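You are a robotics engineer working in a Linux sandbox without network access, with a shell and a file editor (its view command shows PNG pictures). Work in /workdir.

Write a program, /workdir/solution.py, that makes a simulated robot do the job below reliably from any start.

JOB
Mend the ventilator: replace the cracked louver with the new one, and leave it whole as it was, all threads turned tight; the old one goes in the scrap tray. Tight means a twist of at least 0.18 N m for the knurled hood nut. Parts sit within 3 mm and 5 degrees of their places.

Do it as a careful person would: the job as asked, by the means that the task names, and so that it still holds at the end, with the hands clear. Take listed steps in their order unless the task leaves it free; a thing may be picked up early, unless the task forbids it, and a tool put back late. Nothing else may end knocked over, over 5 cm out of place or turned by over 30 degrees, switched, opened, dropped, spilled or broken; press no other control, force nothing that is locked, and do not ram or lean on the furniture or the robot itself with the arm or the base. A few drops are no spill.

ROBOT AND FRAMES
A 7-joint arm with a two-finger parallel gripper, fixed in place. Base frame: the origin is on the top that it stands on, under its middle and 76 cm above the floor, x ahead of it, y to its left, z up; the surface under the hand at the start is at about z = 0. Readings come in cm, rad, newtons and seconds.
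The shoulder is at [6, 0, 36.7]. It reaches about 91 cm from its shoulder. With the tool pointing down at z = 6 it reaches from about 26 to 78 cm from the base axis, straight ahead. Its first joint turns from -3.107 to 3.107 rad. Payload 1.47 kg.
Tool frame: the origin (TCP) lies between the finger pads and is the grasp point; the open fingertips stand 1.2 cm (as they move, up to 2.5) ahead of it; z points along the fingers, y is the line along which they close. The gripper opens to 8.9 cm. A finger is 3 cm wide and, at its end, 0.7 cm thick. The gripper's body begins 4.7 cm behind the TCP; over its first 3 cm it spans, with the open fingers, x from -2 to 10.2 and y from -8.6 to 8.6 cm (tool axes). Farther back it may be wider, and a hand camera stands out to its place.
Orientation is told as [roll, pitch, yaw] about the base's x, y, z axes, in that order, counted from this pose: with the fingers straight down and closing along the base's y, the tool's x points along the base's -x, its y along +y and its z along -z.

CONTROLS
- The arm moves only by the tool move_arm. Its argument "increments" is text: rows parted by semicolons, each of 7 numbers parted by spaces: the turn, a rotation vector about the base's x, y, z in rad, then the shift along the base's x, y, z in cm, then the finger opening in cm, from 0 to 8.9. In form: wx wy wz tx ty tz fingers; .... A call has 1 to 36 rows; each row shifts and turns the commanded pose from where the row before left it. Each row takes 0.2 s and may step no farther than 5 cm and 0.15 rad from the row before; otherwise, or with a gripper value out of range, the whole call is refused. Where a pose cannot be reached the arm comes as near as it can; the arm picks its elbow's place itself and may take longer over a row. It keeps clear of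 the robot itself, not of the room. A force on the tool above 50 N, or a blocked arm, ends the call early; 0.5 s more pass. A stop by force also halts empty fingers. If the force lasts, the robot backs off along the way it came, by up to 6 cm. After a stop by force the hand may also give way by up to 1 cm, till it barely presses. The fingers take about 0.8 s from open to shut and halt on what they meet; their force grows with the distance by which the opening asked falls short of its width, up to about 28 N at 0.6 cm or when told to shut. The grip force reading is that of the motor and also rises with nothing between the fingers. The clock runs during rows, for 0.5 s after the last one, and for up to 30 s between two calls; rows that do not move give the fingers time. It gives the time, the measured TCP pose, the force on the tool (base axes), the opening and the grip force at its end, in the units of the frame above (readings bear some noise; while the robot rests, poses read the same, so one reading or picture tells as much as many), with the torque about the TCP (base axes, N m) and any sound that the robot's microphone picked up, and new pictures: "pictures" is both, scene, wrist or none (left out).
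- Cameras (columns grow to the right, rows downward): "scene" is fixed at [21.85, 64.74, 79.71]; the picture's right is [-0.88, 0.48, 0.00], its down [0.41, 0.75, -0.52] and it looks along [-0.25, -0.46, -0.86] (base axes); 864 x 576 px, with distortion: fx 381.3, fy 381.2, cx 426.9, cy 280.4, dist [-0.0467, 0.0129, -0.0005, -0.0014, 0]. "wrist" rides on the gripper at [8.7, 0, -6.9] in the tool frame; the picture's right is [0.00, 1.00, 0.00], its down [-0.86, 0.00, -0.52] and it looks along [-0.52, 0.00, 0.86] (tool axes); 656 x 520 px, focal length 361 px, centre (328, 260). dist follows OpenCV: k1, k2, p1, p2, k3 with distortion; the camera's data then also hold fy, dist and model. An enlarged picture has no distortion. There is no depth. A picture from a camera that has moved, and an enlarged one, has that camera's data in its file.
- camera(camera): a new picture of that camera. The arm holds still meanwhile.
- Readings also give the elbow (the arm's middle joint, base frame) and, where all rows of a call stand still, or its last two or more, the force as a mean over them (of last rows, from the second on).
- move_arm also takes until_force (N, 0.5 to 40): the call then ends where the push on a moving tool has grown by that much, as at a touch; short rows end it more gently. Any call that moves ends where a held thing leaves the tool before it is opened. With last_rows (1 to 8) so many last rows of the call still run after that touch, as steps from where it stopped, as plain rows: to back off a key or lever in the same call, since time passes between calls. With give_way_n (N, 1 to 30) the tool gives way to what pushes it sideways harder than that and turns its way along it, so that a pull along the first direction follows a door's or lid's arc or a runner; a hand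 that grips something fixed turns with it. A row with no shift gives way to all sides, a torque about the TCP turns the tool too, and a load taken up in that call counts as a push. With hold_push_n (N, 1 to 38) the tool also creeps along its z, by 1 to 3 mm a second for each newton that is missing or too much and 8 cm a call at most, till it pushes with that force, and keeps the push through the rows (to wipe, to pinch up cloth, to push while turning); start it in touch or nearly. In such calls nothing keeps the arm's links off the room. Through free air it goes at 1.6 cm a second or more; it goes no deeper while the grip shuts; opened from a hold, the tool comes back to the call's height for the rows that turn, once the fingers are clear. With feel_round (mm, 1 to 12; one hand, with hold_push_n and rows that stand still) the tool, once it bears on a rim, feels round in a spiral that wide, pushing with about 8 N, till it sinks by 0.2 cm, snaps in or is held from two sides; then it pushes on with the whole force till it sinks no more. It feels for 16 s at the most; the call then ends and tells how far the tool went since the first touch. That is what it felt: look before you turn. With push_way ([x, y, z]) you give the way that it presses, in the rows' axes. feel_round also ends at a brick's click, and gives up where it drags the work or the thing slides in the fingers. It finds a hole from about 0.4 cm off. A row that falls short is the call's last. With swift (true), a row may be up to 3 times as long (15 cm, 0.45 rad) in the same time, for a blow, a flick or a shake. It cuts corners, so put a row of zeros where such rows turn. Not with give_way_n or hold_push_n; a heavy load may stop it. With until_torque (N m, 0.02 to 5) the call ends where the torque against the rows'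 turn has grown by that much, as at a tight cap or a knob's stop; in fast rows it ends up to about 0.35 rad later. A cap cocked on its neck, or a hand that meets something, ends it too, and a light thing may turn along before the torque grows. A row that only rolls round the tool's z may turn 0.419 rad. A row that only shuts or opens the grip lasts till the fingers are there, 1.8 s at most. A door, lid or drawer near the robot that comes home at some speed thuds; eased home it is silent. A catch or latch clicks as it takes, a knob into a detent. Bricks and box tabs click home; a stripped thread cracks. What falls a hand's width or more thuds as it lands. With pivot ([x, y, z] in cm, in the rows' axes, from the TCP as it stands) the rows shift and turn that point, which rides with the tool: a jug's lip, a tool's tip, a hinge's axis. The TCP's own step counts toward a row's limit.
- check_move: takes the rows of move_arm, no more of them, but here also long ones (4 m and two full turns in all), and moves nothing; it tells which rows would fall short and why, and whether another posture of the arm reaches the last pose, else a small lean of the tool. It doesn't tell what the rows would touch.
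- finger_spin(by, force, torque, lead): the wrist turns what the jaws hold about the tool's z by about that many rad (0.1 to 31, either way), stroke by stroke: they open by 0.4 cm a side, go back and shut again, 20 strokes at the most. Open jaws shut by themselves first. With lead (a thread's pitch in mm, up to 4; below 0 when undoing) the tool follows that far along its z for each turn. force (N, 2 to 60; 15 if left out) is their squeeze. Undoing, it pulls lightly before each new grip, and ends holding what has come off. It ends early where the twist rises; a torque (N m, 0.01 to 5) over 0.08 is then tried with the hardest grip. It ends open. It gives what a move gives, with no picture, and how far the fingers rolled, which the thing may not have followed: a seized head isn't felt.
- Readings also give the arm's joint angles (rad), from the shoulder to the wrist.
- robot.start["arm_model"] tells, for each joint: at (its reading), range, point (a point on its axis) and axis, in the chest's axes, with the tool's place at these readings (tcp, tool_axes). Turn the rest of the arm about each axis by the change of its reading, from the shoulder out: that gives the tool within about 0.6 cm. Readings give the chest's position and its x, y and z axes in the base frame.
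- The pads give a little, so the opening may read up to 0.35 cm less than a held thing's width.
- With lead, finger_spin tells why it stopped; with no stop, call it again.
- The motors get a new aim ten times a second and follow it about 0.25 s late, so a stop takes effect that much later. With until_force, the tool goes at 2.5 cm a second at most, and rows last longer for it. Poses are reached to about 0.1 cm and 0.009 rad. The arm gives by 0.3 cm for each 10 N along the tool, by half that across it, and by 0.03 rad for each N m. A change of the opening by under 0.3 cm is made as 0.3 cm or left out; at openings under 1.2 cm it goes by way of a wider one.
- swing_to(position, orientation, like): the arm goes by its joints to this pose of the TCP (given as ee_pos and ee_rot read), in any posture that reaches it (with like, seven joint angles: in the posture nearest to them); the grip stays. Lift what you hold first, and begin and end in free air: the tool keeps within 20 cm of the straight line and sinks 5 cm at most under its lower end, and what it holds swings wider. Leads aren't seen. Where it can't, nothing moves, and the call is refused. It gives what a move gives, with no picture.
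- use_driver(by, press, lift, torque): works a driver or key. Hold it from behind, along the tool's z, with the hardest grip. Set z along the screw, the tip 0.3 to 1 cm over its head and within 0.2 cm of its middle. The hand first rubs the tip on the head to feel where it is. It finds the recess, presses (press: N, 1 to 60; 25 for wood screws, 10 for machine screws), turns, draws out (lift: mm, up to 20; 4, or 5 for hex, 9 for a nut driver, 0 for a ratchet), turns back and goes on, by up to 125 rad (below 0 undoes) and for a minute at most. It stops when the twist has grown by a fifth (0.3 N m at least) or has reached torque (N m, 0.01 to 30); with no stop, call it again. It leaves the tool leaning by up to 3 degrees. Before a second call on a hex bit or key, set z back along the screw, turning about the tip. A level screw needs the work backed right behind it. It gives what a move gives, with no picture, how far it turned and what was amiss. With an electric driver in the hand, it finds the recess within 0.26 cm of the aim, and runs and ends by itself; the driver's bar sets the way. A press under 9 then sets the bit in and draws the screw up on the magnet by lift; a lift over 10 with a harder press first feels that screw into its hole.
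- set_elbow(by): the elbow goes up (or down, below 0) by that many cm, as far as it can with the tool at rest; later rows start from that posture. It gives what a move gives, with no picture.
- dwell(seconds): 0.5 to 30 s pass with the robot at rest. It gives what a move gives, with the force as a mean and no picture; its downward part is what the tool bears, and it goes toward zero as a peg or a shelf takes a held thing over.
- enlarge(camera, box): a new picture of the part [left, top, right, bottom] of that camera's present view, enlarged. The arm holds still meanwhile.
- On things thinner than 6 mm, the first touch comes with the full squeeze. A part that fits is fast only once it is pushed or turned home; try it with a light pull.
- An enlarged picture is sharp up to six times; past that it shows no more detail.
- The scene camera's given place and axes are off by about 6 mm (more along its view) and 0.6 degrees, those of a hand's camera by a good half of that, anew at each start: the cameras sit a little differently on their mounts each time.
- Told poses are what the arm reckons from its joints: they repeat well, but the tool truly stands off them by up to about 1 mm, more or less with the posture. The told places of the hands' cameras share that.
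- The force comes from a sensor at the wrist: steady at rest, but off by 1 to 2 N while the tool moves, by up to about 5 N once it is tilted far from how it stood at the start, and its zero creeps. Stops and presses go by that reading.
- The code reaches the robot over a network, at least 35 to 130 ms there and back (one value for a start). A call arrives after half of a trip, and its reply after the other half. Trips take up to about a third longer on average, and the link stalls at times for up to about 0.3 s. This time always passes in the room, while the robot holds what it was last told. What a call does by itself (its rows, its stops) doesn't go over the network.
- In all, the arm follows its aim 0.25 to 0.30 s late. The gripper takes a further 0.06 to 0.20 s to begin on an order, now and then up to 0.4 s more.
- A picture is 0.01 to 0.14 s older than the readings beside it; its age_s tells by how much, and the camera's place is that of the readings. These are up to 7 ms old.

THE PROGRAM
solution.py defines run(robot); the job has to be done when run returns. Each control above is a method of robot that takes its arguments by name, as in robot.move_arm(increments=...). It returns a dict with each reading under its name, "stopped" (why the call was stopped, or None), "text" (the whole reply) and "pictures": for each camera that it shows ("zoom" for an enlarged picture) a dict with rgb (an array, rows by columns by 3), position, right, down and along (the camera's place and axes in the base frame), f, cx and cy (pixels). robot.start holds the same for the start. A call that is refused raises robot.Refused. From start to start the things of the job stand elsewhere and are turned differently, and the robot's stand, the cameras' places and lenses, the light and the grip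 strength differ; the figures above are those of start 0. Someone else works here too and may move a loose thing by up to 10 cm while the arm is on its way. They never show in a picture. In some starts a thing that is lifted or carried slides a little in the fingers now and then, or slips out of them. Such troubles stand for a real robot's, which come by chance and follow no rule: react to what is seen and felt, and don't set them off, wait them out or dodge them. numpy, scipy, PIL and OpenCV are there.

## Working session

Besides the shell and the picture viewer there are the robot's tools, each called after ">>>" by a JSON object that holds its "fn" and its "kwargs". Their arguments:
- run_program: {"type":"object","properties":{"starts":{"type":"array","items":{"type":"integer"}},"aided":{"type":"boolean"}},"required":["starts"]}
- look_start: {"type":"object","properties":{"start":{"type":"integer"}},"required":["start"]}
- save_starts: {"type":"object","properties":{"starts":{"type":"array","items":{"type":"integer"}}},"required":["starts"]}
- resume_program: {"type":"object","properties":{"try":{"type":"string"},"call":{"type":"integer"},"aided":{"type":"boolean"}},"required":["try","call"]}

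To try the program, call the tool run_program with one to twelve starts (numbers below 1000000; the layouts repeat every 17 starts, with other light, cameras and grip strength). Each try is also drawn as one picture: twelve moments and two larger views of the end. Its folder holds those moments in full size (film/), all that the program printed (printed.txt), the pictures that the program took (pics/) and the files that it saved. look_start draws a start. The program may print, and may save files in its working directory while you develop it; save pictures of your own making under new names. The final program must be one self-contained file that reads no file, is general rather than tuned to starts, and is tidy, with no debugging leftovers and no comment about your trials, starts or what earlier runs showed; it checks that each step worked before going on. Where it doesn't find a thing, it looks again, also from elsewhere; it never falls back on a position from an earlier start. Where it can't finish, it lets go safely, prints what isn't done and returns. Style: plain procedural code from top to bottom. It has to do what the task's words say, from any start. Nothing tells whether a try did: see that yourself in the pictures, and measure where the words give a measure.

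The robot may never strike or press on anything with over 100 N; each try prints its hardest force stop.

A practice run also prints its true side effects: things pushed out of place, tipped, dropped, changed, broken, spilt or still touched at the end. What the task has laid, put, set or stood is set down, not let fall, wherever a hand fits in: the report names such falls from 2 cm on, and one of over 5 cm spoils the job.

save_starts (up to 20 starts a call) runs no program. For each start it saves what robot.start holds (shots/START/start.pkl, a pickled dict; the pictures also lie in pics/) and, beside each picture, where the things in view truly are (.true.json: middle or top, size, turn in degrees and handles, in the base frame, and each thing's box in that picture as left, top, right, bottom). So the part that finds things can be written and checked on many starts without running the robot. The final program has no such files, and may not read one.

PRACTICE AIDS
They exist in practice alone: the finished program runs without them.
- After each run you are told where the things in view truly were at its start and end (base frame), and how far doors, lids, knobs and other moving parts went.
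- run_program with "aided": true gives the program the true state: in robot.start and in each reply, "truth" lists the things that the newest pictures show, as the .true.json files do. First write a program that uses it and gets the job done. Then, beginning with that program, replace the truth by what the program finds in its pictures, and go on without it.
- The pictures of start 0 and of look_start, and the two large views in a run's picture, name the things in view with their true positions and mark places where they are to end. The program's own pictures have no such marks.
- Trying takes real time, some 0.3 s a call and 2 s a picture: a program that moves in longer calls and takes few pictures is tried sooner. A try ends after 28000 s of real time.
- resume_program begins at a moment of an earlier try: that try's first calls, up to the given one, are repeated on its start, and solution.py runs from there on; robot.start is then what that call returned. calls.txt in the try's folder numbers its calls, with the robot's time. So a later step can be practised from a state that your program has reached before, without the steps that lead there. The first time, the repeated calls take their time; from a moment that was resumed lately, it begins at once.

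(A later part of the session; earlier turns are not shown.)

View /tmp/a.jpg

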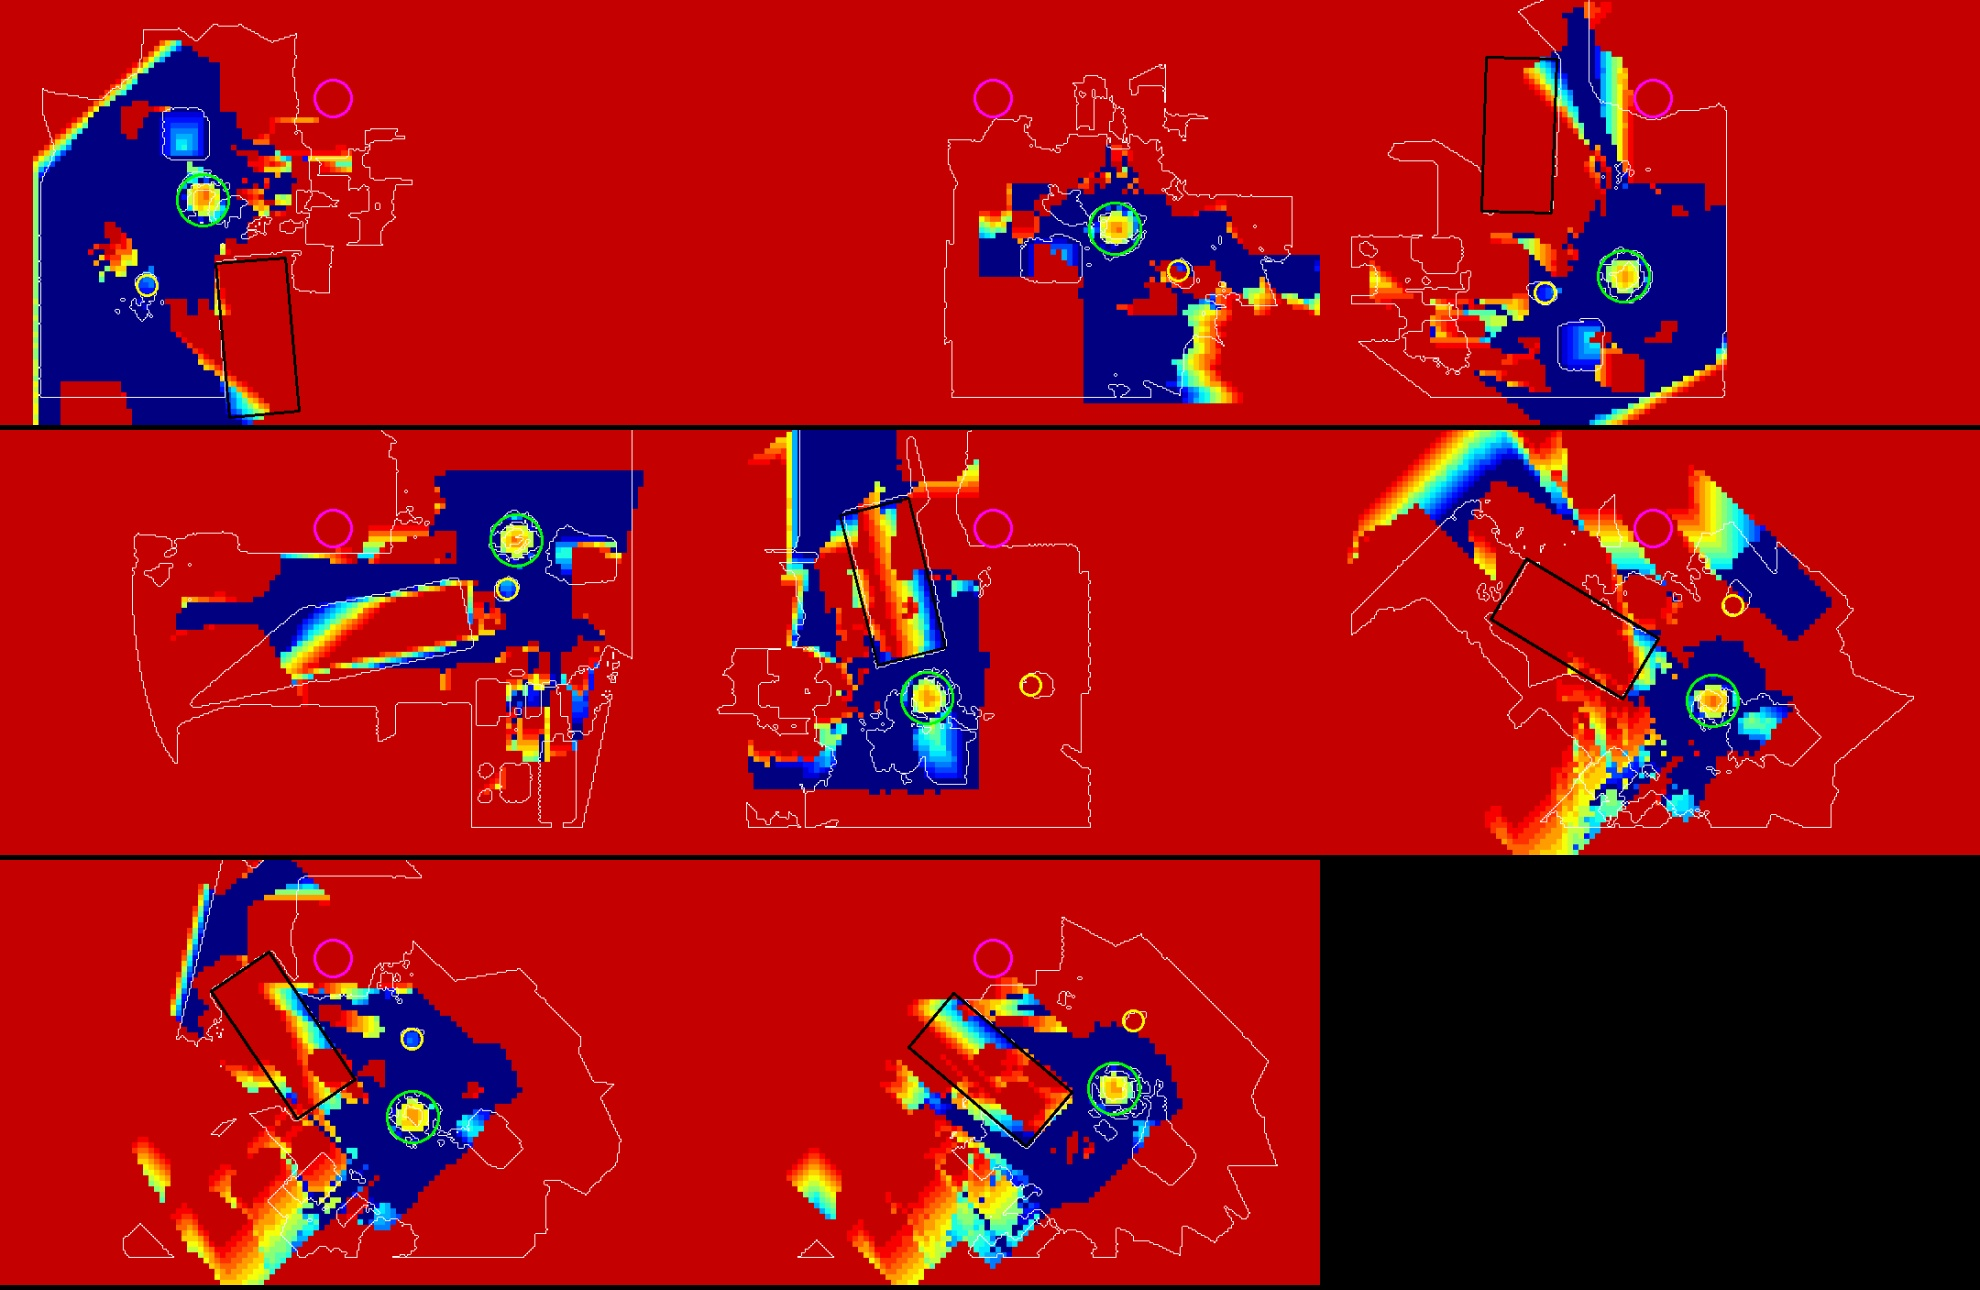

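```bash
cd /workdir; ls; ls src dev runs; cat src/a_head.py
```

```text
dev
pics
runs
shots
solution.py
src
start0
dev:
aided.py
aided_lib.py
base.py
mont.py
util.py

runs:
002_start6
003_start16
004_start16
005_start16
006_start0
006_start3
007_start3
008_start1
008_start10
008_start11
008_start12
008_start15
008_start5
008_start7
008_start8
009_start7

src:
a_head.py
b_vision.py
c_find.py
"""Mend the ventilator: nut and hood off, cracked louver into the scrap tray, new louver on,
hood on, nut on and tight.  Lengths are in cm, angles in rad, all in the base frame."""
import cv2
import numpy as np
from scipy import ndimage
from scipy.spatial import cKDTree
from scipy.spatial.transform import Rotation

UP = np.array([0.0, 0.0, 1.0])
DOWN = np.diag([-1.0, 1.0, -1.0])       # the tool's axes at yaw 0
SHOULDER = np.array([6.0, 0.0, 36.7])

# The parts are solids of revolution.  "shape" is the (radius, height) profile from the foot up,
# "creases" are circles that show as edges inside the outline, "width" is what the fingers grip
# and "grip" is the height of the TCP over the part's foot when they do.
LOUVER = dict(shape=[(0, 0), (2.7, 0), (2.7, 3.4), (0, 3.4)],
              creases=[(2.7, 3.4), (0.52, 3.36), (2.7, 0), (0.52, 0.04)],
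              width=5.4, grip=2.95, seat=12.5)
PARTS = {
    'pole': dict(shape=[(0, 0), (7, 0), (7, 0.9), (6.7, 1.2), (2, 1.2), (1.7, 3.5), (1.3, 3.5),
                        (1.3, 11.6), (4, 11.6), (5.1, 12.25), (5.8, 12.25), (5.8, 12.5), (0.4, 12.5),
                        (0.4, 19.6), (0.3, 19.7), (0, 19.7)],
                 creases=[], colour='black'),
    'new louver': dict(LOUVER, colour='white'),
    'cracked louver': dict(LOUVER, colour='ochre'),
    'hood': dict(shape=[(0, 0), (4.5, 0), (4.32, 0.55), (3.2, 1.4), (1.6, 1.8), (1.6, 3.2), (0, 3.2)],
                 creases=[(1.6, 3.2), (0.52, 3.16)], colour='white', width=3.2, grip=4.4, seat=15.3),
    'nut': dict(shape=[(0, 0), (1, 0), (1, 0.6), (1.68, 0.6), (1.68, 2), (1.5, 2.35), (0, 2.35)],
                creases=[(1.5, 2.35)], colour='black', width=3.35, grip=2.8, seat=18.5),
}
ROD_TOP = 19.7

S = {}                                  # what the program knows while it runs


# ---------------------------------------------------------------- geometry

def wrap(angle):
    return (angle + np.pi) % (2 * np.pi) - np.pi


def unit(v):
    return v / (np.linalg.norm(v, axis=-1, keepdims=True) + 1e-12)


def at(p, z):
    return np.array([p[0], p[1], z], float)


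def apart(p, q):
    return float(np.hypot(p[0] - q[0], p[1] - q[1]))


def heading(angle):
    return np.array([np.cos(angle), np.sin(angle), 0.0])


def bearing(p, origin=SHOULDER):
    return np.arctan2(p[1] - origin[1], p[0] - origin[0])


def turn_by(vector):
    return Rotation.from_rotvec(vector).as_matrix()


def turn_between(a, b):
    return Rotation.from_matrix(b @ a.T).as_rotvec()


def upright(yaw):
    return turn_by(UP * yaw) @ DOWN


def yaw_of(axes):
    return np.arctan2(-axes[0, 1], axes[1, 1])


def frame(axis):
    """Axes whose z is the given direction."""
    x = unit(np.cross([0.0, 1.0, 0.0] if abs(axis[1]) < 0.7 else [1.0, 0.0, 0.0], axis))
    return np.column_stack([x, np.cross(axis, x), axis])


def lean(axis):
    return float(np.arccos(np.clip(axis[2], -1, 1)))


def height(name):
    return PARTS[name]['shape'][-1][1]


def radius(name):
    return max(r for r, _ in PARTS[name]['shape'])


def tip_reach(opening):
    """How far the fingertips stand ahead of the TCP."""
    return np.sqrt(5.5 ** 2 - (opening / 2 - 0.9) ** 2) - 3.0


def inside(points, solid, margin=0.0):
    """Which points lie in a solid, given as (name, foot, axis), grown by the margin."""
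    name, foot, axis = solid
    r, z = np.array(PARTS[name]['shape'][1:-1], float).T
    d = points - foot
    h = d @ axis
    across = np.sqrt(np.maximum((d * d).sum(-1) - h * h, 0))
    z = z + 1e-6 * np.arange(len(z))
    limit = np.max([np.interp(h + s, z, r) for s in np.linspace(-1, 1, 5) * max(margin, 0)], 0)
    return (h > -margin) & (h < z[-1] + margin) & (across < limit + margin)
```

```bash
cd /workdir; cat src/b_vision.py
```

```text
# ---------------------------------------------------------------- pictures

def make_view(picture, wrist, reading):
    """A picture with its camera, its colour maps and the hand as it stood."""
    rgb = cv2.GaussianBlur(np.asarray(picture['rgb'], np.float32), (0, 0), 0.8)
    red, green, blue = cv2.split(cv2.GaussianBlur(rgb, (0, 0), 0.8))
    blueness = (blue - red) / (blue + red + 20)
    warmth = (red - green) / (red + green + 20)
    value = np.maximum(np.maximum(red, green), blue)

    def ramp(x, low, high):
        return np.clip((x - low) / (high - low), 0, 1)

    grey = ramp(np.abs(blueness), 0.2, 0.1)
    colours = {
        'table': ramp(blueness, 0.12, 0.22) * ramp(warmth, 0.0, -0.02) * ramp(blue - red, 14, 26),
        'white': ramp(np.abs(blueness), 0.14, 0.05) * ramp(value, 90, 190),
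        'black': np.maximum(grey, ramp(value, 50, 30)) * ramp(value, 150, 100),
        'red': ramp(warmth, 0.1, 0.2) * ramp(green - blue, 30, 15),
        'ochre': ramp((green - blue) / (green + blue + 20), 0.04, 0.12) * ramp(warmth, 0.22, 0.16),
    }
    return dict(rgb=rgb, colours=colours, wrist=wrist, position=np.array(picture['position'], float),
                axes=np.column_stack([picture[k] for k in ('right', 'down', 'along')]).astype(float),
                f=np.array([picture['f'], picture.get('fy', picture['f'])], float),
                centre=np.array([picture['cx'], picture['cy']], float), dist=picture.get('dist'),
                tcp=np.array(reading['ee_pos'], float), opening=reading['opening'],
                tool=Rotation.from_euler('xyz', reading['ee_rot']).as_matrix() @ DOWN)


def eye(view, mount=None):
    """Place and axes of the camera, with the hand camera's mount error taken out."""
    if not view['wrist']:
        return view['position'], view['axes']
    mount = S['mount'] if mount is None else mount
    return view['position'] + view['axes'] @ mount[:3], view['axes'] @ turn_by(mount[3:])


def project(view, points, mount=None):
    position, axes = eye(view, mount)
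    d = (points - position) @ axes
    xy = d[..., :2] / np.maximum(d[..., 2:], 1e-3)
    xy = np.clip(xy, -3, 3)
    if view['dist'] is not None:
        k1, k2, p1, p2, k3 = view['dist']
        x, y = xy[..., 0], xy[..., 1]
        q = np.minimum(x * x + y * y, 2.5)
        s = 1 + q * (k1 + q * (k2 + q * k3))
        xy = np.stack([x * s + 2 * p1 * x * y + p2 * (q + 2 * x * x),
                       y * s + 2 * p2 * x * y + p1 * (q + 2 * y * y)], -1)
    return xy * view['f'] + view['centre'] - 0.5


def sample(image, pixels):
    shape = pixels.shape[:-1]
    flat = pixels.reshape(-1, 2).astype(np.float32)
    flat = np.concatenate([flat, np.zeros((-len(flat) % 1024, 2), np.float32)]).reshape(-1, 1024, 2)
    values = cv2.remap(image, flat[..., 0], flat[..., 1], cv2.INTER_LINEAR)
    return values.reshape(-1, *image.shape[2:])[:int(np.prod(shape))].reshape(shape + image.shape[2:])


def in_picture(view, pixels, border=2):
    size = np.array(view['rgb'].shape[1::-1])
    return np.all((pixels > border) & (pixels < size - 1 - border), -1)


def in_fingers(view, points):
    x, y, z = np.moveaxis((points - view['tcp']) @ view['tool'], -1, 0)
    back = tip_reach(view['opening']) + 0.15 - z
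    out = np.abs(y) - view['opening'] / 2
    return (back > 0) & (back < 8) & (np.abs(x) < 1.7) & (out > -0.08) \
        & (out < 0.95 + np.clip(back - 0.8, 0, 3.5))


def visible(view, points, solids):
    """Which points the camera sees past the solids and the fingers."""
    position = eye(view)[0]
    way = unit(position - points)[:, None]
    seen = in_picture(view, project(view, points), 4)
    for solid in solids:
        middle = solid[1] + solid[2] * height(solid[0]) / 2
        size = np.hypot(radius(solid[0]), height(solid[0]) / 2)
        steps = ((middle - points) * way[:, 0]).sum(-1)[:, None] + np.arange(-size, size, 0.2)
        hits = inside(points[:, None] + way * steps[..., None], solid, -0.04)
        seen &= ~(hits & (steps > 0.15)).any(1)
    if view['wrist']:
        steps = np.arange(4, 16, 0.2)[:, None]
        near = np.linalg.norm(position - points, axis=1)[:, None] > steps.T
        seen &= ~(in_fingers(view, position - way * steps) & near).any(1)
    return seen


def edges_of(view, solid, others):
    """Visible edge points of a solid in its own axes, with their normals in the picture
    and a flag for those on the outline."""
    name, foot, axis = solid
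    axes = frame(axis)
    camera = (eye(view)[0] - foot) @ axes
    shape = np.array(PARTS[name]['shape'], float)
    slopes = np.diff(shape, axis=0)
    normals = unit(np.column_stack([slopes[:, 1], -slopes[:, 0]]))
    points, tangents, outline = [], [], []

    def circle(r, z):
        a = np.linspace(0, 2 * np.pi, int(24 + 12 * r), endpoint=False)
        out = np.column_stack([np.cos(a), np.sin(a), 0 * a])
        return out, out * r + UP * z

    def facing(normal, out, p):
        return ((out * normal[0] + UP * normal[1]) * (camera - p)).sum(1) > 0

    def add(p, tangent, flag):
        points.append(p)
        tangents.append(tangent)
        outline.append(np.full(len(p), flag))

    for i in range(1, len(shape) - 1):
        if slopes[i - 1, 0] * slopes[i, 1] > slopes[i - 1, 1] * slopes[i, 0]:
            out, p = circle(*shape[i])
            before, after = facing(normals[i - 1], out, p), facing(normals[i], out, p)
            add(p[before != after], np.cross(UP, out[before != after]), True)
            if tuple(shape[i]) in PARTS[name]['creases']:
                add(p[before & after], np.cross(UP, out[before & after]), False)
    for r, z in PARTS[name]['creases']:
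        if r < 1 and (camera[2] - z) * (z - height(name) / 2) > 0:
            out, p = circle(r, z)
            add(p, np.cross(UP, out), False)
    for (r, z), slope, normal in zip(shape, slopes, normals):
        cosine = (r - (camera[2] - z) * normal[1] / max(normal[0], 1e-6)) / np.hypot(*camera[:2])
        if abs(cosine) < 1 and slope[1] > 0.5:
            for side in (-1, 1):
                out = heading(np.arctan2(camera[1], camera[0]) + side * np.arccos(cosine))
                along = out * slope[0] + UP * slope[1]
                t = np.linspace(0.1, 0.9, int(2 + 2.5 * slope[1]))[:, None]
                add(out * r + UP * z + t * along, unit(along) + 0 * t, True)
    points, tangents, outline = map(np.concatenate, (points, tangents, outline))
    world = foot + points @ axes.T
    keep = visible(view, world, [solid] + others)
    world = world[keep]
    step = unit(project(view, world + 0.01 * tangents[keep] @ axes.T) - project(view, world))
    return points[keep], step[:, ::-1] * [1, -1], outline[keep]


def contrast(view, pixels, normals, offsets):
    """Strength of the colour step across each edge point, at offsets along its normal."""
    line = pixels[:, None] + normals[:, None] * offsets[:, None]
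    step = sample(view['rgb'], line + normals[:, None]) - sample(view['rgb'], line - normals[:, None])
    return np.linalg.norm(step, axis=-1) * in_picture(view, line)


def nearest_edges(view, pixels, normals, reach):
    """Offset of the picture's edge from each point, and how far it can be trusted."""
    offsets = np.linspace(-reach - 1, reach + 1, 41)
    strength = contrast(view, pixels, normals, offsets)
    peaks = (strength[:, 1:-1] >= strength[:, :-2]) & (strength[:, 1:-1] > strength[:, 2:])
    merit = peaks * np.sqrt(strength[:, 1:-1]) * np.exp(-(offsets[1:-1] / (reach + 1)) ** 2)
    best = merit.argmax(1) + 1
    rows = np.arange(len(best))
    left, peak, right = (strength[rows, best + k] for k in (-1, 0, 1))
    shift = np.clip(0.5 * (left - right) / np.minimum(left + right - 2 * peak, -1e-6), -1, 1)
    trust = peaks[rows, best - 1] * np.clip((peak - 4) / 16, 0, 1)
    return offsets[best] + shift * (offsets[1] - offsets[0]), trust


def model_edges(view, solids, others, gap):
    """Edge points of each solid; creases within gap pixels of an outline are left out."""
    edges = [edges_of(view, s, solids[:k] + solids[k + 1:] + list(others)) for k, s in enumerate(solids)]
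    pixels = [project(view, s[1] + e[0] @ frame(s[2]).T) for s, e in zip(solids, edges)]
    outline = np.concatenate([p[e[2]] for p, e in zip(pixels, edges)] + [np.full((1, 2), -1e3)])
    tree = cKDTree(outline)
    keep = [e[2] | (tree.query(p)[0] > gap) for p, e in zip(pixels, edges)]
    return [(k, e[0][m], e[1][m], p[m]) for k, (e, p, m) in enumerate(zip(edges, pixels, keep)) if m.any()]


def fit(views, model, start, spread, reaches, others=(), calibrate=False):
    """Fits model(numbers, view), a list of solids, to the edges in the views.  With calibrate the
    last six numbers are the camera's mount error.  Gives the numbers and the share of the edges
    that were found in place."""
    start, spread = np.array(start, float), np.array(spread, float)
    numbers = start.copy()

    def errors(x):
        rows = []
        for view, k, points, normals, target in matches:
            _, foot, axis = model(x, view)[k]
            pixels = project(view, foot + points @ frame(axis).T, x[-6:] if calibrate else None)
            rows.append(((pixels - target) * normals).sum(1))
        return np.concatenate(rows)

    for reach in reaches:
        matches, trust = [], []
        for view in views:
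            for k, points, normals, pixels in model_edges(view, model(numbers, view), others, reach + 4):
                offset, weight = nearest_edges(view, pixels, normals, reach)
                matches.append((view, k, points, normals, pixels + normals * offset[:, None]))
                trust.append(weight)
        if sum(map(len, trust)) < 15:
            return numbers, 0.0
        trust = np.concatenate(trust)
        error = errors(numbers)
        slope = np.column_stack([(errors(numbers + d) - error) / 0.01 for d in np.diag(0.01 * spread)])
        step = np.zeros(len(numbers))
        for scale in np.array([2, 1, 0.5, 0.25, 0.25, 0.25]) * reach:
            weight = trust / (1 + ((error + slope @ step) / scale) ** 2) ** 2
            step = -np.linalg.solve((slope.T * weight) @ slope + np.eye(len(step)),
                                    (slope.T * weight) @ error + (numbers - start) / spread)
        numbers = numbers + step * spread
        if calibrate:
            S['mount'] = numbers[-6:]
    return numbers, float(np.mean(trust * (np.abs(errors(numbers)) < 0.4 * reaches[-1] + 0.3)))


def best_shift(views, solids, span, others=()):
    """The level shift of the solids, up to span, that lays their edges best on the pictures'."""
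    line = np.linspace(-span, span, 2 * int(span / 0.15) + 1)
    shifts = np.stack(np.meshgrid(line, line, [0.0]), -1).reshape(-1, 3)
    score = np.zeros(len(shifts))
    for view in views:
        for k, points, normals, _ in model_edges(view, solids, others, 5):
            pixels = project(view, solids[k][1] + points[::2] @ frame(solids[k][2]).T + shifts[:, None])
            across = 1.5 * normals[::2]
            step = sample(view['rgb'], pixels + across) - sample(view['rgb'], pixels - across)
            step = np.linalg.norm(step, axis=-1) * in_picture(view, pixels)
            score += (step / (step + 30)).sum(1)
    return shifts[score.argmax()]


def stack(centre, names):
    """The pole at centre with the named parts on it."""
    return [('pole', at(centre, 0), UP)] + [(n, at(centre, PARTS[n]['seat']), UP) for n in names]
```

```bash
cd /workdir; cat src/c_find.py; cat dev/util.py; cat dev/aided_lib.py
```

```text
# ---------------------------------------------------------------- finding things

CELL = 0.5
FLOOR = np.stack(np.meshgrid(np.arange(-70, 88, CELL), np.arange(-82, 82, CELL), [0.0],
                             indexing='ij'), -1)[:, :, 0]
VOXEL = 1.5
ROOM = np.stack(np.meshgrid(np.arange(-75, 96, VOXEL), np.arange(-90, 90, VOXEL),
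                            np.arange(2.5, 28, VOXEL), indexing='ij'), -1)
TRAY = np.array([12.0, 10.0, 2.8])


def fill_hull(mask, pixels, value=1):
    hull = cv2.convexHull(np.round(np.clip(pixels, -3000, 3000) * 8).astype(np.int32))
    return cv2.fillConvexPoly(mask, hull, value, shift=3)


def past_fingers(view):
    """The part of the picture that the hand leaves open."""
    if 'open' not in view:
        view['open'] = np.ones(view['rgb'].shape[:2], np.float32)
        tip, half = tip_reach(view['opening']), view['opening'] / 2
        for side in (-1, 1) if view['wrist'] else ():
            corners = [(x, side * (half + y), z) for x in (-1.8, 1.8) for y, z in
                       ((-0.2, tip + 0.2), (1, tip + 0.2), (-0.2, tip - 3.5), (-2, -5), (4.5, -3))]
            fill_hull(view['open'], project(view, view['tcp'] + np.array(corners) @ view['tool'].T), 0)
    return view['open']


def ring_mean(view, colour, z, inner, outer):
    """For each cell of the table, the share of a colour in a ring round it at height z."""
    pixels = project(view, FLOOR + UP * z)
    shown = sample(past_fingers(view), pixels) * ((FLOOR - eye(view)[0]) @ eye(view)[1][:, 2] > 5)
    line = np.arange(-int(outer / CELL), int(outer / CELL) + 1) * CELL
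    distance = np.hypot(line[:, None], line)
    ring = ((distance >= inner) & (distance <= outer)).astype(np.float32)
    cover = cv2.filter2D(shown.astype(np.float32), -1, ring / ring.sum())
    share = cv2.filter2D((sample(view['colours'][colour], pixels) * shown).astype(np.float32),
                         -1, ring / ring.sum())
    return np.where(cover > 0.45, share / np.maximum(cover, 0.45), np.nan)


def rings_for(name, level):
    """Weighted rings (weight, colour, height, inner and outer radius) that mark a thing."""
    if name == 'ventilator':
        return [(0.5, 'black', 1, 0, 6.5), (-0.5, 'black', 0.5, 8, 9.5), (0.9, 'white', 15.8, 0, 4.2),
                (-0.9, 'white', 15.3, 5, 6.5), (0.3, 'black', 20.3, 0, 1.4)]
    if name == 'pole':
        return [(1.2, 'black', 1, 0, 6.5), (-1, 'black', 0.5, 8, 9.5), (-0.6, 'black', 12.4, 2, 5.5)]
    if name == 'tray':
        return [(1, 'red', 1.4, 0, 5), (-1, 'red', 1.4, 9, 11)]
    colour, r = PARTS[name]['colour'], radius(name)
    z = level + (0.8 if name == 'hood' else 0.7 * height(name))
    return [(1, colour, z, 0, 0.85 * r), (-1, colour, z, 1.3 * r, 1.3 * r + 1.5),
            (0.15, 'table', z, 1.3 * r, 1.3 * r + 1.5)]


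def candidates(views, name, near=None, within=0.0, level=0.0, count=4):
    """The likeliest places of a thing, best first, as (score, place)."""
    scores = np.array([sum(w * ring_mean(v, *ring) for w, *ring in rings_for(name, level)) for v in views])
    shown = ~np.isnan(scores)
    scores = np.where(shown, np.maximum(scores, 0), 0)
    score = 0.5 * scores.max(0) + 0.5 * scores.sum(0) / (shown.sum(0) + 0.3)
    reach = np.linalg.norm((FLOOR - SHOULDER)[..., :2], axis=-1)
    score[(reach < 15) | (reach > 80)] = 0
    if near is not None:
        score[np.linalg.norm((FLOOR - near)[..., :2], axis=-1) > within] = 0
    found = []
    while len(found) < count and score.max() > 0.25:
        place = FLOOR.reshape(-1, 3)[score.argmax()]
        found.append((float(score.max()), place))
        score[np.linalg.norm(FLOOR - place, axis=-1) < 4] = 0
    return found


def tray_corners(centre, yaw):
    corners = np.array([(x, y, z) for x in (-0.5, 0.5) for y in (-0.5, 0.5) for z in (0, 1)]) * TRAY
    return centre + corners @ turn_by(UP * yaw).T


def fit_tray(view, guess):
    """Centre and yaw of the tray near the guess, and how well its box covers the red."""
    line = np.arange(-13, 13, 0.2)
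    patch = at(guess, 1.4) + np.stack(np.meshgrid(line, line, [0.0]), -1)[:, :, 0]
    pixels = project(view, patch)
    shown = sample(past_fingers(view), pixels) > 0.5
    labels, count = ndimage.label((sample(view['colours']['red'], pixels) > 0.5) & shown)
    if not count:
        return guess, 0.0, 0.0
    red = labels == np.bincount(labels[labels > 0]).argmax()
    red = fill_hull(np.zeros(red.shape, np.uint8), np.argwhere(red)[:, ::-1]) > 0
    position = eye(view)[0]

    def overlap(x):
        ray = tray_corners(at(x, 0), x[2] / 7) - position
        spots = position + ray * (1.4 - position[2]) / ray[:, 2:]
        box = fill_hull(np.zeros(red.shape, np.uint8), (spots - patch[0, 0])[:, :2] / 0.2) > 0
        return (box & red & shown).sum() / ((box | red) & shown).sum()

    best = max((np.array([*patch[red].mean(0)[:2], 7 * a]) for a in np.arange(0, np.pi, 0.08)), key=overlap)
    for size in (1, 1, 0.5, 0.5, 0.25, 0.25, 0.1, 0.1):
        best = max([best] + [best + size * d for d in np.vstack([np.eye(3), -np.eye(3)])], key=overlap)
    return at(best, 0), best[2] / 7, overlap(best) * min(1, red.sum() * 0.04 / (0.7 * TRAY[0] * TRAY[1]))


# ---------------------------------------------------------------- free room

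def carve(view):
    """Marks as free all the room through which this picture shows the bare table."""
    table = cv2.morphologyEx((view['colours']['table'] > 0.5).astype(np.uint8), cv2.MORPH_OPEN,
                             np.ones((5, 5), np.uint8))
    labels, count = ndimage.label(table * past_fingers(view))
    if not count:
        return
    areas = np.bincount(labels.ravel())
    areas[0] = 0
    table = cv2.erode((areas > 0.15 * areas.max())[labels].astype(np.float32), np.ones((3, 3), np.uint8))
    position, axes = eye(view)
    S['free'] |= (sample(table, project(view, ROOM)) > 0.9) & ((ROOM - position) @ axes[:, 2] > 5)
    steep = np.linalg.norm((FLOOR - position)[..., :2], axis=-1) < 1.5 * position[2]
    S['bare'] += (sample(table * view['colours']['table'], project(view, FLOOR)) > 0.9) & steep \
        & ((FLOOR - position) @ axes[:, 2] > 5)
    S['distance'] = None


import json, cv2, numpy as np, glob, os
def load(path):
    j = json.load(open(path.replace('.png', '.json')))
    c = {k: (np.array(v, float) if isinstance(v, list) else v) for k, v in j.items()}
    c['rgb'] = cv2.imread(path)[..., ::-1].copy()
    return c
def truth(s, name):
    for c in ['scene', 'wrist']:
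        for t in json.load(open(f'/workdir/shots/{s % 17}/pics/000_{c}.true.json'))['things']:
            if t['name'] == name: return t
from scipy.spatial.transform import Rotation
def lib(*parts):
    g = {}
    for p in sorted(glob.glob('/workdir/src/*.py')):
        if not parts or os.path.basename(p)[0] in parts: exec(compile(open(p).read(), p, 'exec'), g)
    g['S']['mount'] = np.zeros(6)
    return g
RC = np.array([[0, 1, 0], [-0.8556, 0, -0.5177], [-0.5177, 0, 0.8556]]).T
def view(g, path, opening=8.88, wrist=None):
    c = load(path)
    wrist = ('dist' not in c and c['rgb'].shape[1] == 656) if wrist is None else wrist
    A = np.column_stack([c['right'], c['down'], c['along']]); R = A @ RC.T
    rd = dict(ee_pos=c['position'] - R @ [8.66, 0, -6.9], ee_rot=Rotation.from_matrix(R @ np.diag([-1., 1, -1])).as_euler('xyz'), opening=opening)
    return g['make_view'](c, wrist, rd)
def draw(g, v, solids, others=(), scale=2, crop=True):
    im = cv2.resize(v['rgb'][..., ::-1].astype(np.uint8), None, fx=scale, fy=scale, interpolation=cv2.INTER_CUBIC); allp = []
    for k, s in enumerate(solids):
        p, n, o = g['edges_of'](v, s, solids[:k] + solids[k + 1:] + list(others))
        px = g['project'](v, s[1] + p @ g['frame'](s[2]).T); allp += list(px)
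        for q, f in zip(px, o): cv2.circle(im, tuple(np.round((q + .5) * scale - .5).astype(int)), 1, (0, 255, 0) if f else (0, 0, 255), -1)
    if crop and allp:
        a = np.array(allp) * scale; lo = np.maximum(a.min(0) - 25, 0).astype(int); hi = (a.max(0) + 25).astype(int)
        im = im[lo[1]:hi[1], lo[0]:hi[0]]
    return im
def sheet(ims, path, cols=4, w=480, h=480):
    out = []
    for i in ims:
        s = min(w / i.shape[1], h / i.shape[0]); i = cv2.resize(i, None, fx=s, fy=s, interpolation=cv2.INTER_AREA if s < 1 else cv2.INTER_LINEAR)
        c = np.zeros((h, w, 3), np.uint8); c[:min(h, i.shape[0]), :min(w, i.shape[1])] = i[:h, :w]; out.append(c)
    while len(out) % cols: out.append(out[0] * 0)
    cv2.imwrite(path, np.vstack([np.hstack(out[i:i + cols]) for i in range(0, len(out), cols)]))
import numpy as np
import cv2
from scipy.spatial.transform import Rotation as Rot

DOWN = np.diag([-1.0, 1.0, -1.0])
UP = np.array([0, 0, 1.0])
S = {}

def wrap(a):
    return (a + np.pi) % (2 * np.pi) - np.pi
def az(p):
    return np.arctan2(p[1], p[0] - 6)
def Rz(a):
    return Rot.from_euler('z', a).as_matrix()
def yaw_of(R):
    return np.arctan2(-R[0, 1], R[1, 1])
def show(tag, r):
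    print(tag, r['clock'], r['ee_pos'], r['ee_rot'], 'F', r['ft_force'], 'T', r['wrist_torque'], 'op', r['opening'], r['finger_force'], (r['stopped'] or '')[:60], [l for l in r['text'].split('\n') if l.startswith(('sound', 'fingers rolled', 'strokes', 'stopped:', 'heard'))])
def note(r, reset=False):
    S['r'] = r
    p = np.array(r['ee_pos']); R = Rot.from_euler('xyz', r['ee_rot']).as_matrix() @ DOWN
    S['p'], S['R'] = p, R
    if reset or r['stopped']:
        S['cp'], S['cR'] = p, R
    else:
        pass
    return r
def follow(poses, grip=None, **k):
    if grip is not None: S['g'] = grip
    for i in range(0, len(poses), 36):
        rows = []
        for p, R in poses[i:i + 36]:
            rows.append('%.5f %.5f %.5f %.4f %.4f %.4f %.2f' % (*Rot.from_matrix(R @ S['cR'].T).as_rotvec(), *(p - S['cp']), S['g']))
            S['cp'], S['cR'] = p, R
        r = note(S['robot'].move_arm(increments=';'.join(rows), **k))
        if r['stopped']: break
    if S.get('v'): show('mv', r)
    return r
def line(p, R=None, step=3.0, **k):
    R = Rz(yaw_of(S['cR'])) @ DOWN if R is None else R
    d = p - S['cp']; w = Rot.from_matrix(R @ S['cR'].T).as_rotvec()
    n = int(max(1, np.ceil(np.linalg.norm(d) / step), np.ceil(np.linalg.norm(w) / 0.13)))
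    return follow([(S['cp'] + d * t, Rot.from_rotvec(w * t).as_matrix() @ S['cR']) for t in np.arange(1, n + 1) / n], **k)
def travel(p, j7, **k):
    p0 = S['cp']; y0 = yaw_of(S['cR'])
    want = wrap(az(p) - az(p0)) - (j7 - S['r']['joint angles'][6])
    dy = want + wrap(np.pi + az(p) - j7 - y0 - want)
    n = int(max(1, np.ceil(np.linalg.norm(p - p0) / 3), np.ceil(abs(dy) / 0.13)))
    return follow([(p0 + (p - p0) * t, Rz(y0 + dy * t) @ DOWN) for t in np.arange(1, n + 1) / n], **k)
def grip(g, n=4, **k):
    return follow([(S['cp'], S['cR'])] * n, grip=g, **k)
def at(p, z):
    return np.array([p[0], p[1], z])
def truth(name):
    for cam in ['scene', 'wrist']:
        for x in S['robot'].camera(camera=cam)['truth']:
            if x['name'] == name:
                if S.get('v'): print('   truth', x)
                return x
def where(name):
    t = truth(name)
    return np.array(t.get('centre', t.get('top')))
def lost():
    return S['r']['opening'] < 2.5 or 'left the tool' in (S['r']['stopped'] or '')
class Lost(Exception): pass
def chk(name):
    if lost():
        print('LOST', name, S['r']['ee_pos'], S['r']['clock']); S['robot'].dwell(seconds=2); truth(name); raise Lost()
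def spots(c, others):
    best = []
    for a in np.arange(0, 6.28, 0.1):
        p = c + 17 * np.array([np.cos(a), np.sin(a), 0])
        if 33 < np.hypot(p[0] - 6, p[1]) < 66:
            best.append((min(np.hypot(*(p - o)[:2]) for o in others), tuple(p)))
    return np.array(max(best)[1])
def j_away(p, c):
    j = wrap(np.pi + az(p) - np.arctan2(*(c - p)[1::-1]))
    return float(np.clip(j, -2.5, 2.5))
def put(name, p, z, j, op):
    travel(at(p, S['cp'][2]), j); chk(name)
    line(at(p, z + 1.0)); chk(name)
    line(at(p, z - 0.6), step=0.2, until_force=3); chk(name)
    grip(op); line(at(p, 28))
def take(name, p, z, j, op, top):
    travel(at(p, 28), j, grip=op); line(at(p, z + 4))
    q = where(name)
    if np.hypot(*(q - p)[:2]) > 0.5:
        print('MOVED', name, p, q); line(at(p, 28)); j = j_away(q, S['c']); travel(at(q, 28), j)
    line(at(q, z)); grip(0, 5); line(at(q, top), step=2); chk(name)
def job(robot):
    S['robot'] = robot; S['g'] = 8.9
    note(robot.start, True)
    c = S['c'] = where('cover pole'); T = where('scrap tray')
    travel(at(c, 36), 0)
    L = where('louver')
    tt = truth('scrap tray'); ang = np.radians(tt['yaw'])
    others = [L, T]
    t = truth('cover pole')
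    for k in range(4):
        travel(at(c, 34), 2.3 - 1.53 * k, pictures='wrist')
        for x in S['r']['truth']:
            if x['name'] == 'cover pole leaflet' or 'swatch' in x['name']:
                u = np.array([np.cos(np.radians(x['yaw'])), np.sin(np.radians(x['yaw'])), 0]); v = np.array([-u[1], u[0], 0])
                others += [np.array(x['centre']) + a * u * x['size'][0] / 2 + b * v * x['size'][1] / 2 for a in (-1, 0, 1) for b in (-1, 1)]
        robot.enlarge(camera='wrist', box=[198, 50, 458, 256])
    N = spots(c, others); H = spots(c, others + [N]); print('spots', N, H)
    J = 0.0
    c = S['c'] = where('cover pole')
    travel(at(c, 30), J); line(at(c, 21.3), grip=5.0)
    for i in range(5):
        r = note(robot.finger_spin(by=-12.6, lead=-1.25, force=20), True); show('spin', r)
        if r['opening'] < 3.8: break
        line(at(c, S['p'][2]))
    S['g'] = 0
    line(at(c, 25), step=1); chk('knurled hood nut')
    put('knurled hood nut', N, 2.5, j_away(N, c), 6)
    take('rain hood', c, 19.6, J, 6, 25.5)
    put('rain hood', H, 4.3, j_away(H, c), 6)
    take('cracked louver', c, 16, J, 8, 25)
    T = where('scrap tray')
    put('cracked louver', T, 3.9, j_away(T, c), 6.6)
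    for name, p, z, op, seat in [('louver', L, 3.5, 8, 16.0), ('rain hood', H, 4.3, 6, 19.6), ('knurled hood nut', N, 2.7, 6, 22.0)]:
        take(name, p, z, j_away(p, c), op, 19.7 + z + 1.5)
        travel(at(c, 19.7 + z + 1.5), J); chk(name)
        robot.enlarge(camera='wrist', box=[198, 230, 458, 436])
        q = where(name); c = where('cover pole')
        print('in hand', name, q - S['p'])
        e = (q - S['p']) * [1, 1, 0]
        line(at(c, 19.7 + z + 0.5) - e); chk(name)
        line(at(c, seat - 1.2) - e, step=0.3, until_force=5); chk(name)
        truth(name)
        if name != 'knurled hood nut':
            grip(op); line(at(c, 28))
    for i in range(6):
        r = note(robot.finger_spin(by=12.6, lead=1.25, force=20, torque=0.3), True); show('spin', r)
        truth(name)
        if 'stopped:' in r['text']: break
        S['g'] = 5
        line(at(c, S['p'][2]))
    S['g'] = 6
    line(at(c, 32))
```

View /workdir/start0/pics/000_scene.png

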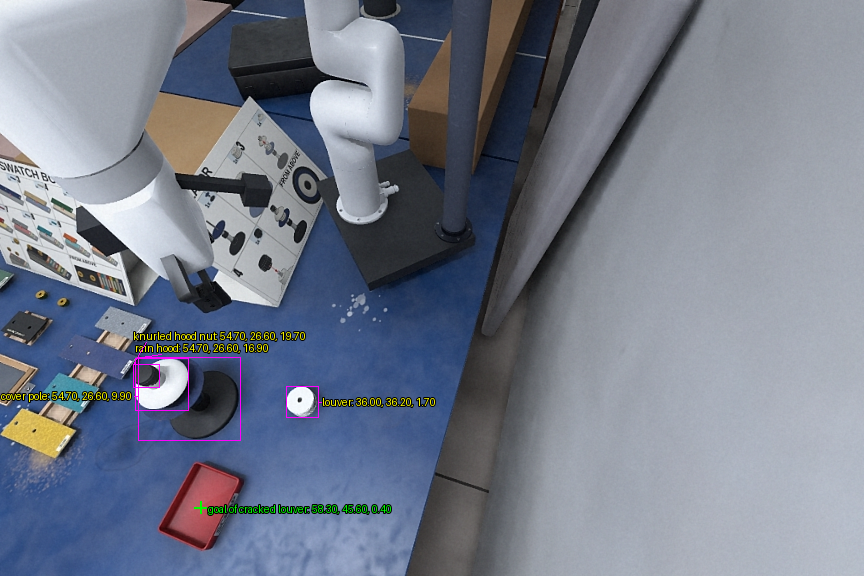

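```bash
cd /workdir; ls runs/005_start16 runs/005_start16/pics runs/006_start0/pics | head -150; cat dev/mont.py; nproc; free -g
```

```text
runs/005_start16:
calls.txt
film
film.png
pics
printed.txt
solution.py

runs/005_start16/pics:
028_scene.json
028_scene.png
031_wrist.json
031_wrist.png
032_zoom.json
032_zoom.png
033_zoom.json
033_zoom.png
039_wrist.json
039_wrist.png
040_zoom.json
040_zoom.png
042_zoom.json
042_zoom.png
045_wrist.json
045_wrist.png
046_zoom.json
046_zoom.png
050_wrist.json
050_wrist.png
051_zoom.json
051_zoom.png
052_zoom.json
052_zoom.png
054_wrist.json
054_wrist.png
055_zoom.json
055_zoom.png
056_zoom.json
056_zoom.png
063_wrist.json
063_wrist.png
064_zoom.json
064_zoom.png
065_zoom.json
065_zoom.png
068_wrist.json
068_wrist.png
069_zoom.json
069_zoom.png
074_wrist.json
074_wrist.png
075_zoom.json
075_zoom.png
076_zoom.json
076_zoom.png
078_wrist.json
078_wrist.png
079_zoom.json
079_zoom.png
080_zoom.json
080_zoom.png
087_wrist.json
087_wrist.png
088_zoom.json
088_zoom.png
089_zoom.json
089_zoom.png
092_wrist.json
092_wrist.png
093_zoom.json
093_zoom.png
095_wrist.json
095_wrist.png
096_zoom.json
096_zoom.png
101_wrist.json
101_wrist.png
102_zoom.json
102_zoom.png
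106_wrist.json
106_wrist.png
107_zoom.json
107_zoom.png
108_zoom.json
108_zoom.png
111_wrist.json
111_wrist.png
112_zoom.json
112_zoom.png
113_zoom.json
113_zoom.png
116_wrist.json
116_wrist.png
117_zoom.json
117_zoom.png
118_zoom.json
118_zoom.png
121_wrist.json
121_wrist.png
122_zoom.json
122_zoom.png
123_zoom.json
123_zoom.png

runs/006_start0/pics:
000_scene.json
000_scene.png
000_wrist.json
000_wrist.png
001_scene.json
001_scene.png
002_scene.json
002_scene.png
004_scene.json
004_scene.png
005_scene.json
005_scene.png
006_scene.json
006_scene.png
007_wrist.json
007_wrist.png
008_zoom.json
008_zoom.png
009_wrist.json
009_wrist.png
011_zoom.json
011_zoom.png
012_wrist.json
012_wrist.png
013_zoom.json
013_zoom.png
014_wrist.json
014_wrist.png
016_zoom.json
016_zoom.png
017_scene.json
017_scene.png
040_scene.json
040_scene.png
052_scene.json
052_scene.png
056_scene.json
056_scene.png
065_scene.json
065_scene.png
066_wrist.json
066_wrist.png
074_zoom.json
074_zoom.png
075_scene.json
import sys,cv2,numpy as np
out=sys.argv[1]; cols=int(sys.argv[2]); w=int(sys.argv[3]); fs=sys.argv[4:]
ims=[]
for f in fs:
    i=cv2.imread(f); h=int(w*520/656)
    s=min(w/i.shape[1],h/i.shape[0]); i=cv2.resize(i,None,fx=s,fy=s,interpolation=cv2.INTER_AREA)
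    c=np.zeros((h,w,3),np.uint8); c[:min(h,i.shape[0]),:min(w,i.shape[1])]=i[:h,:w]
    cv2.putText(c,'/'.join(f.split('/')[-3:]).replace('/pics','').replace('.png',''),(4,14),0,0.45,(0,255,255),1)
    ims.append(c)
while len(ims)%cols: ims.append(ims[0]*0)
cv2.imwrite(out,np.vstack([np.hstack(ims[i:i+cols]) for i in range(0,len(ims),cols)]))
2
               total        used        free      shared  buff/cache   available
Mem:               3           0           3           0           0           3
Swap:              0           0           0
```

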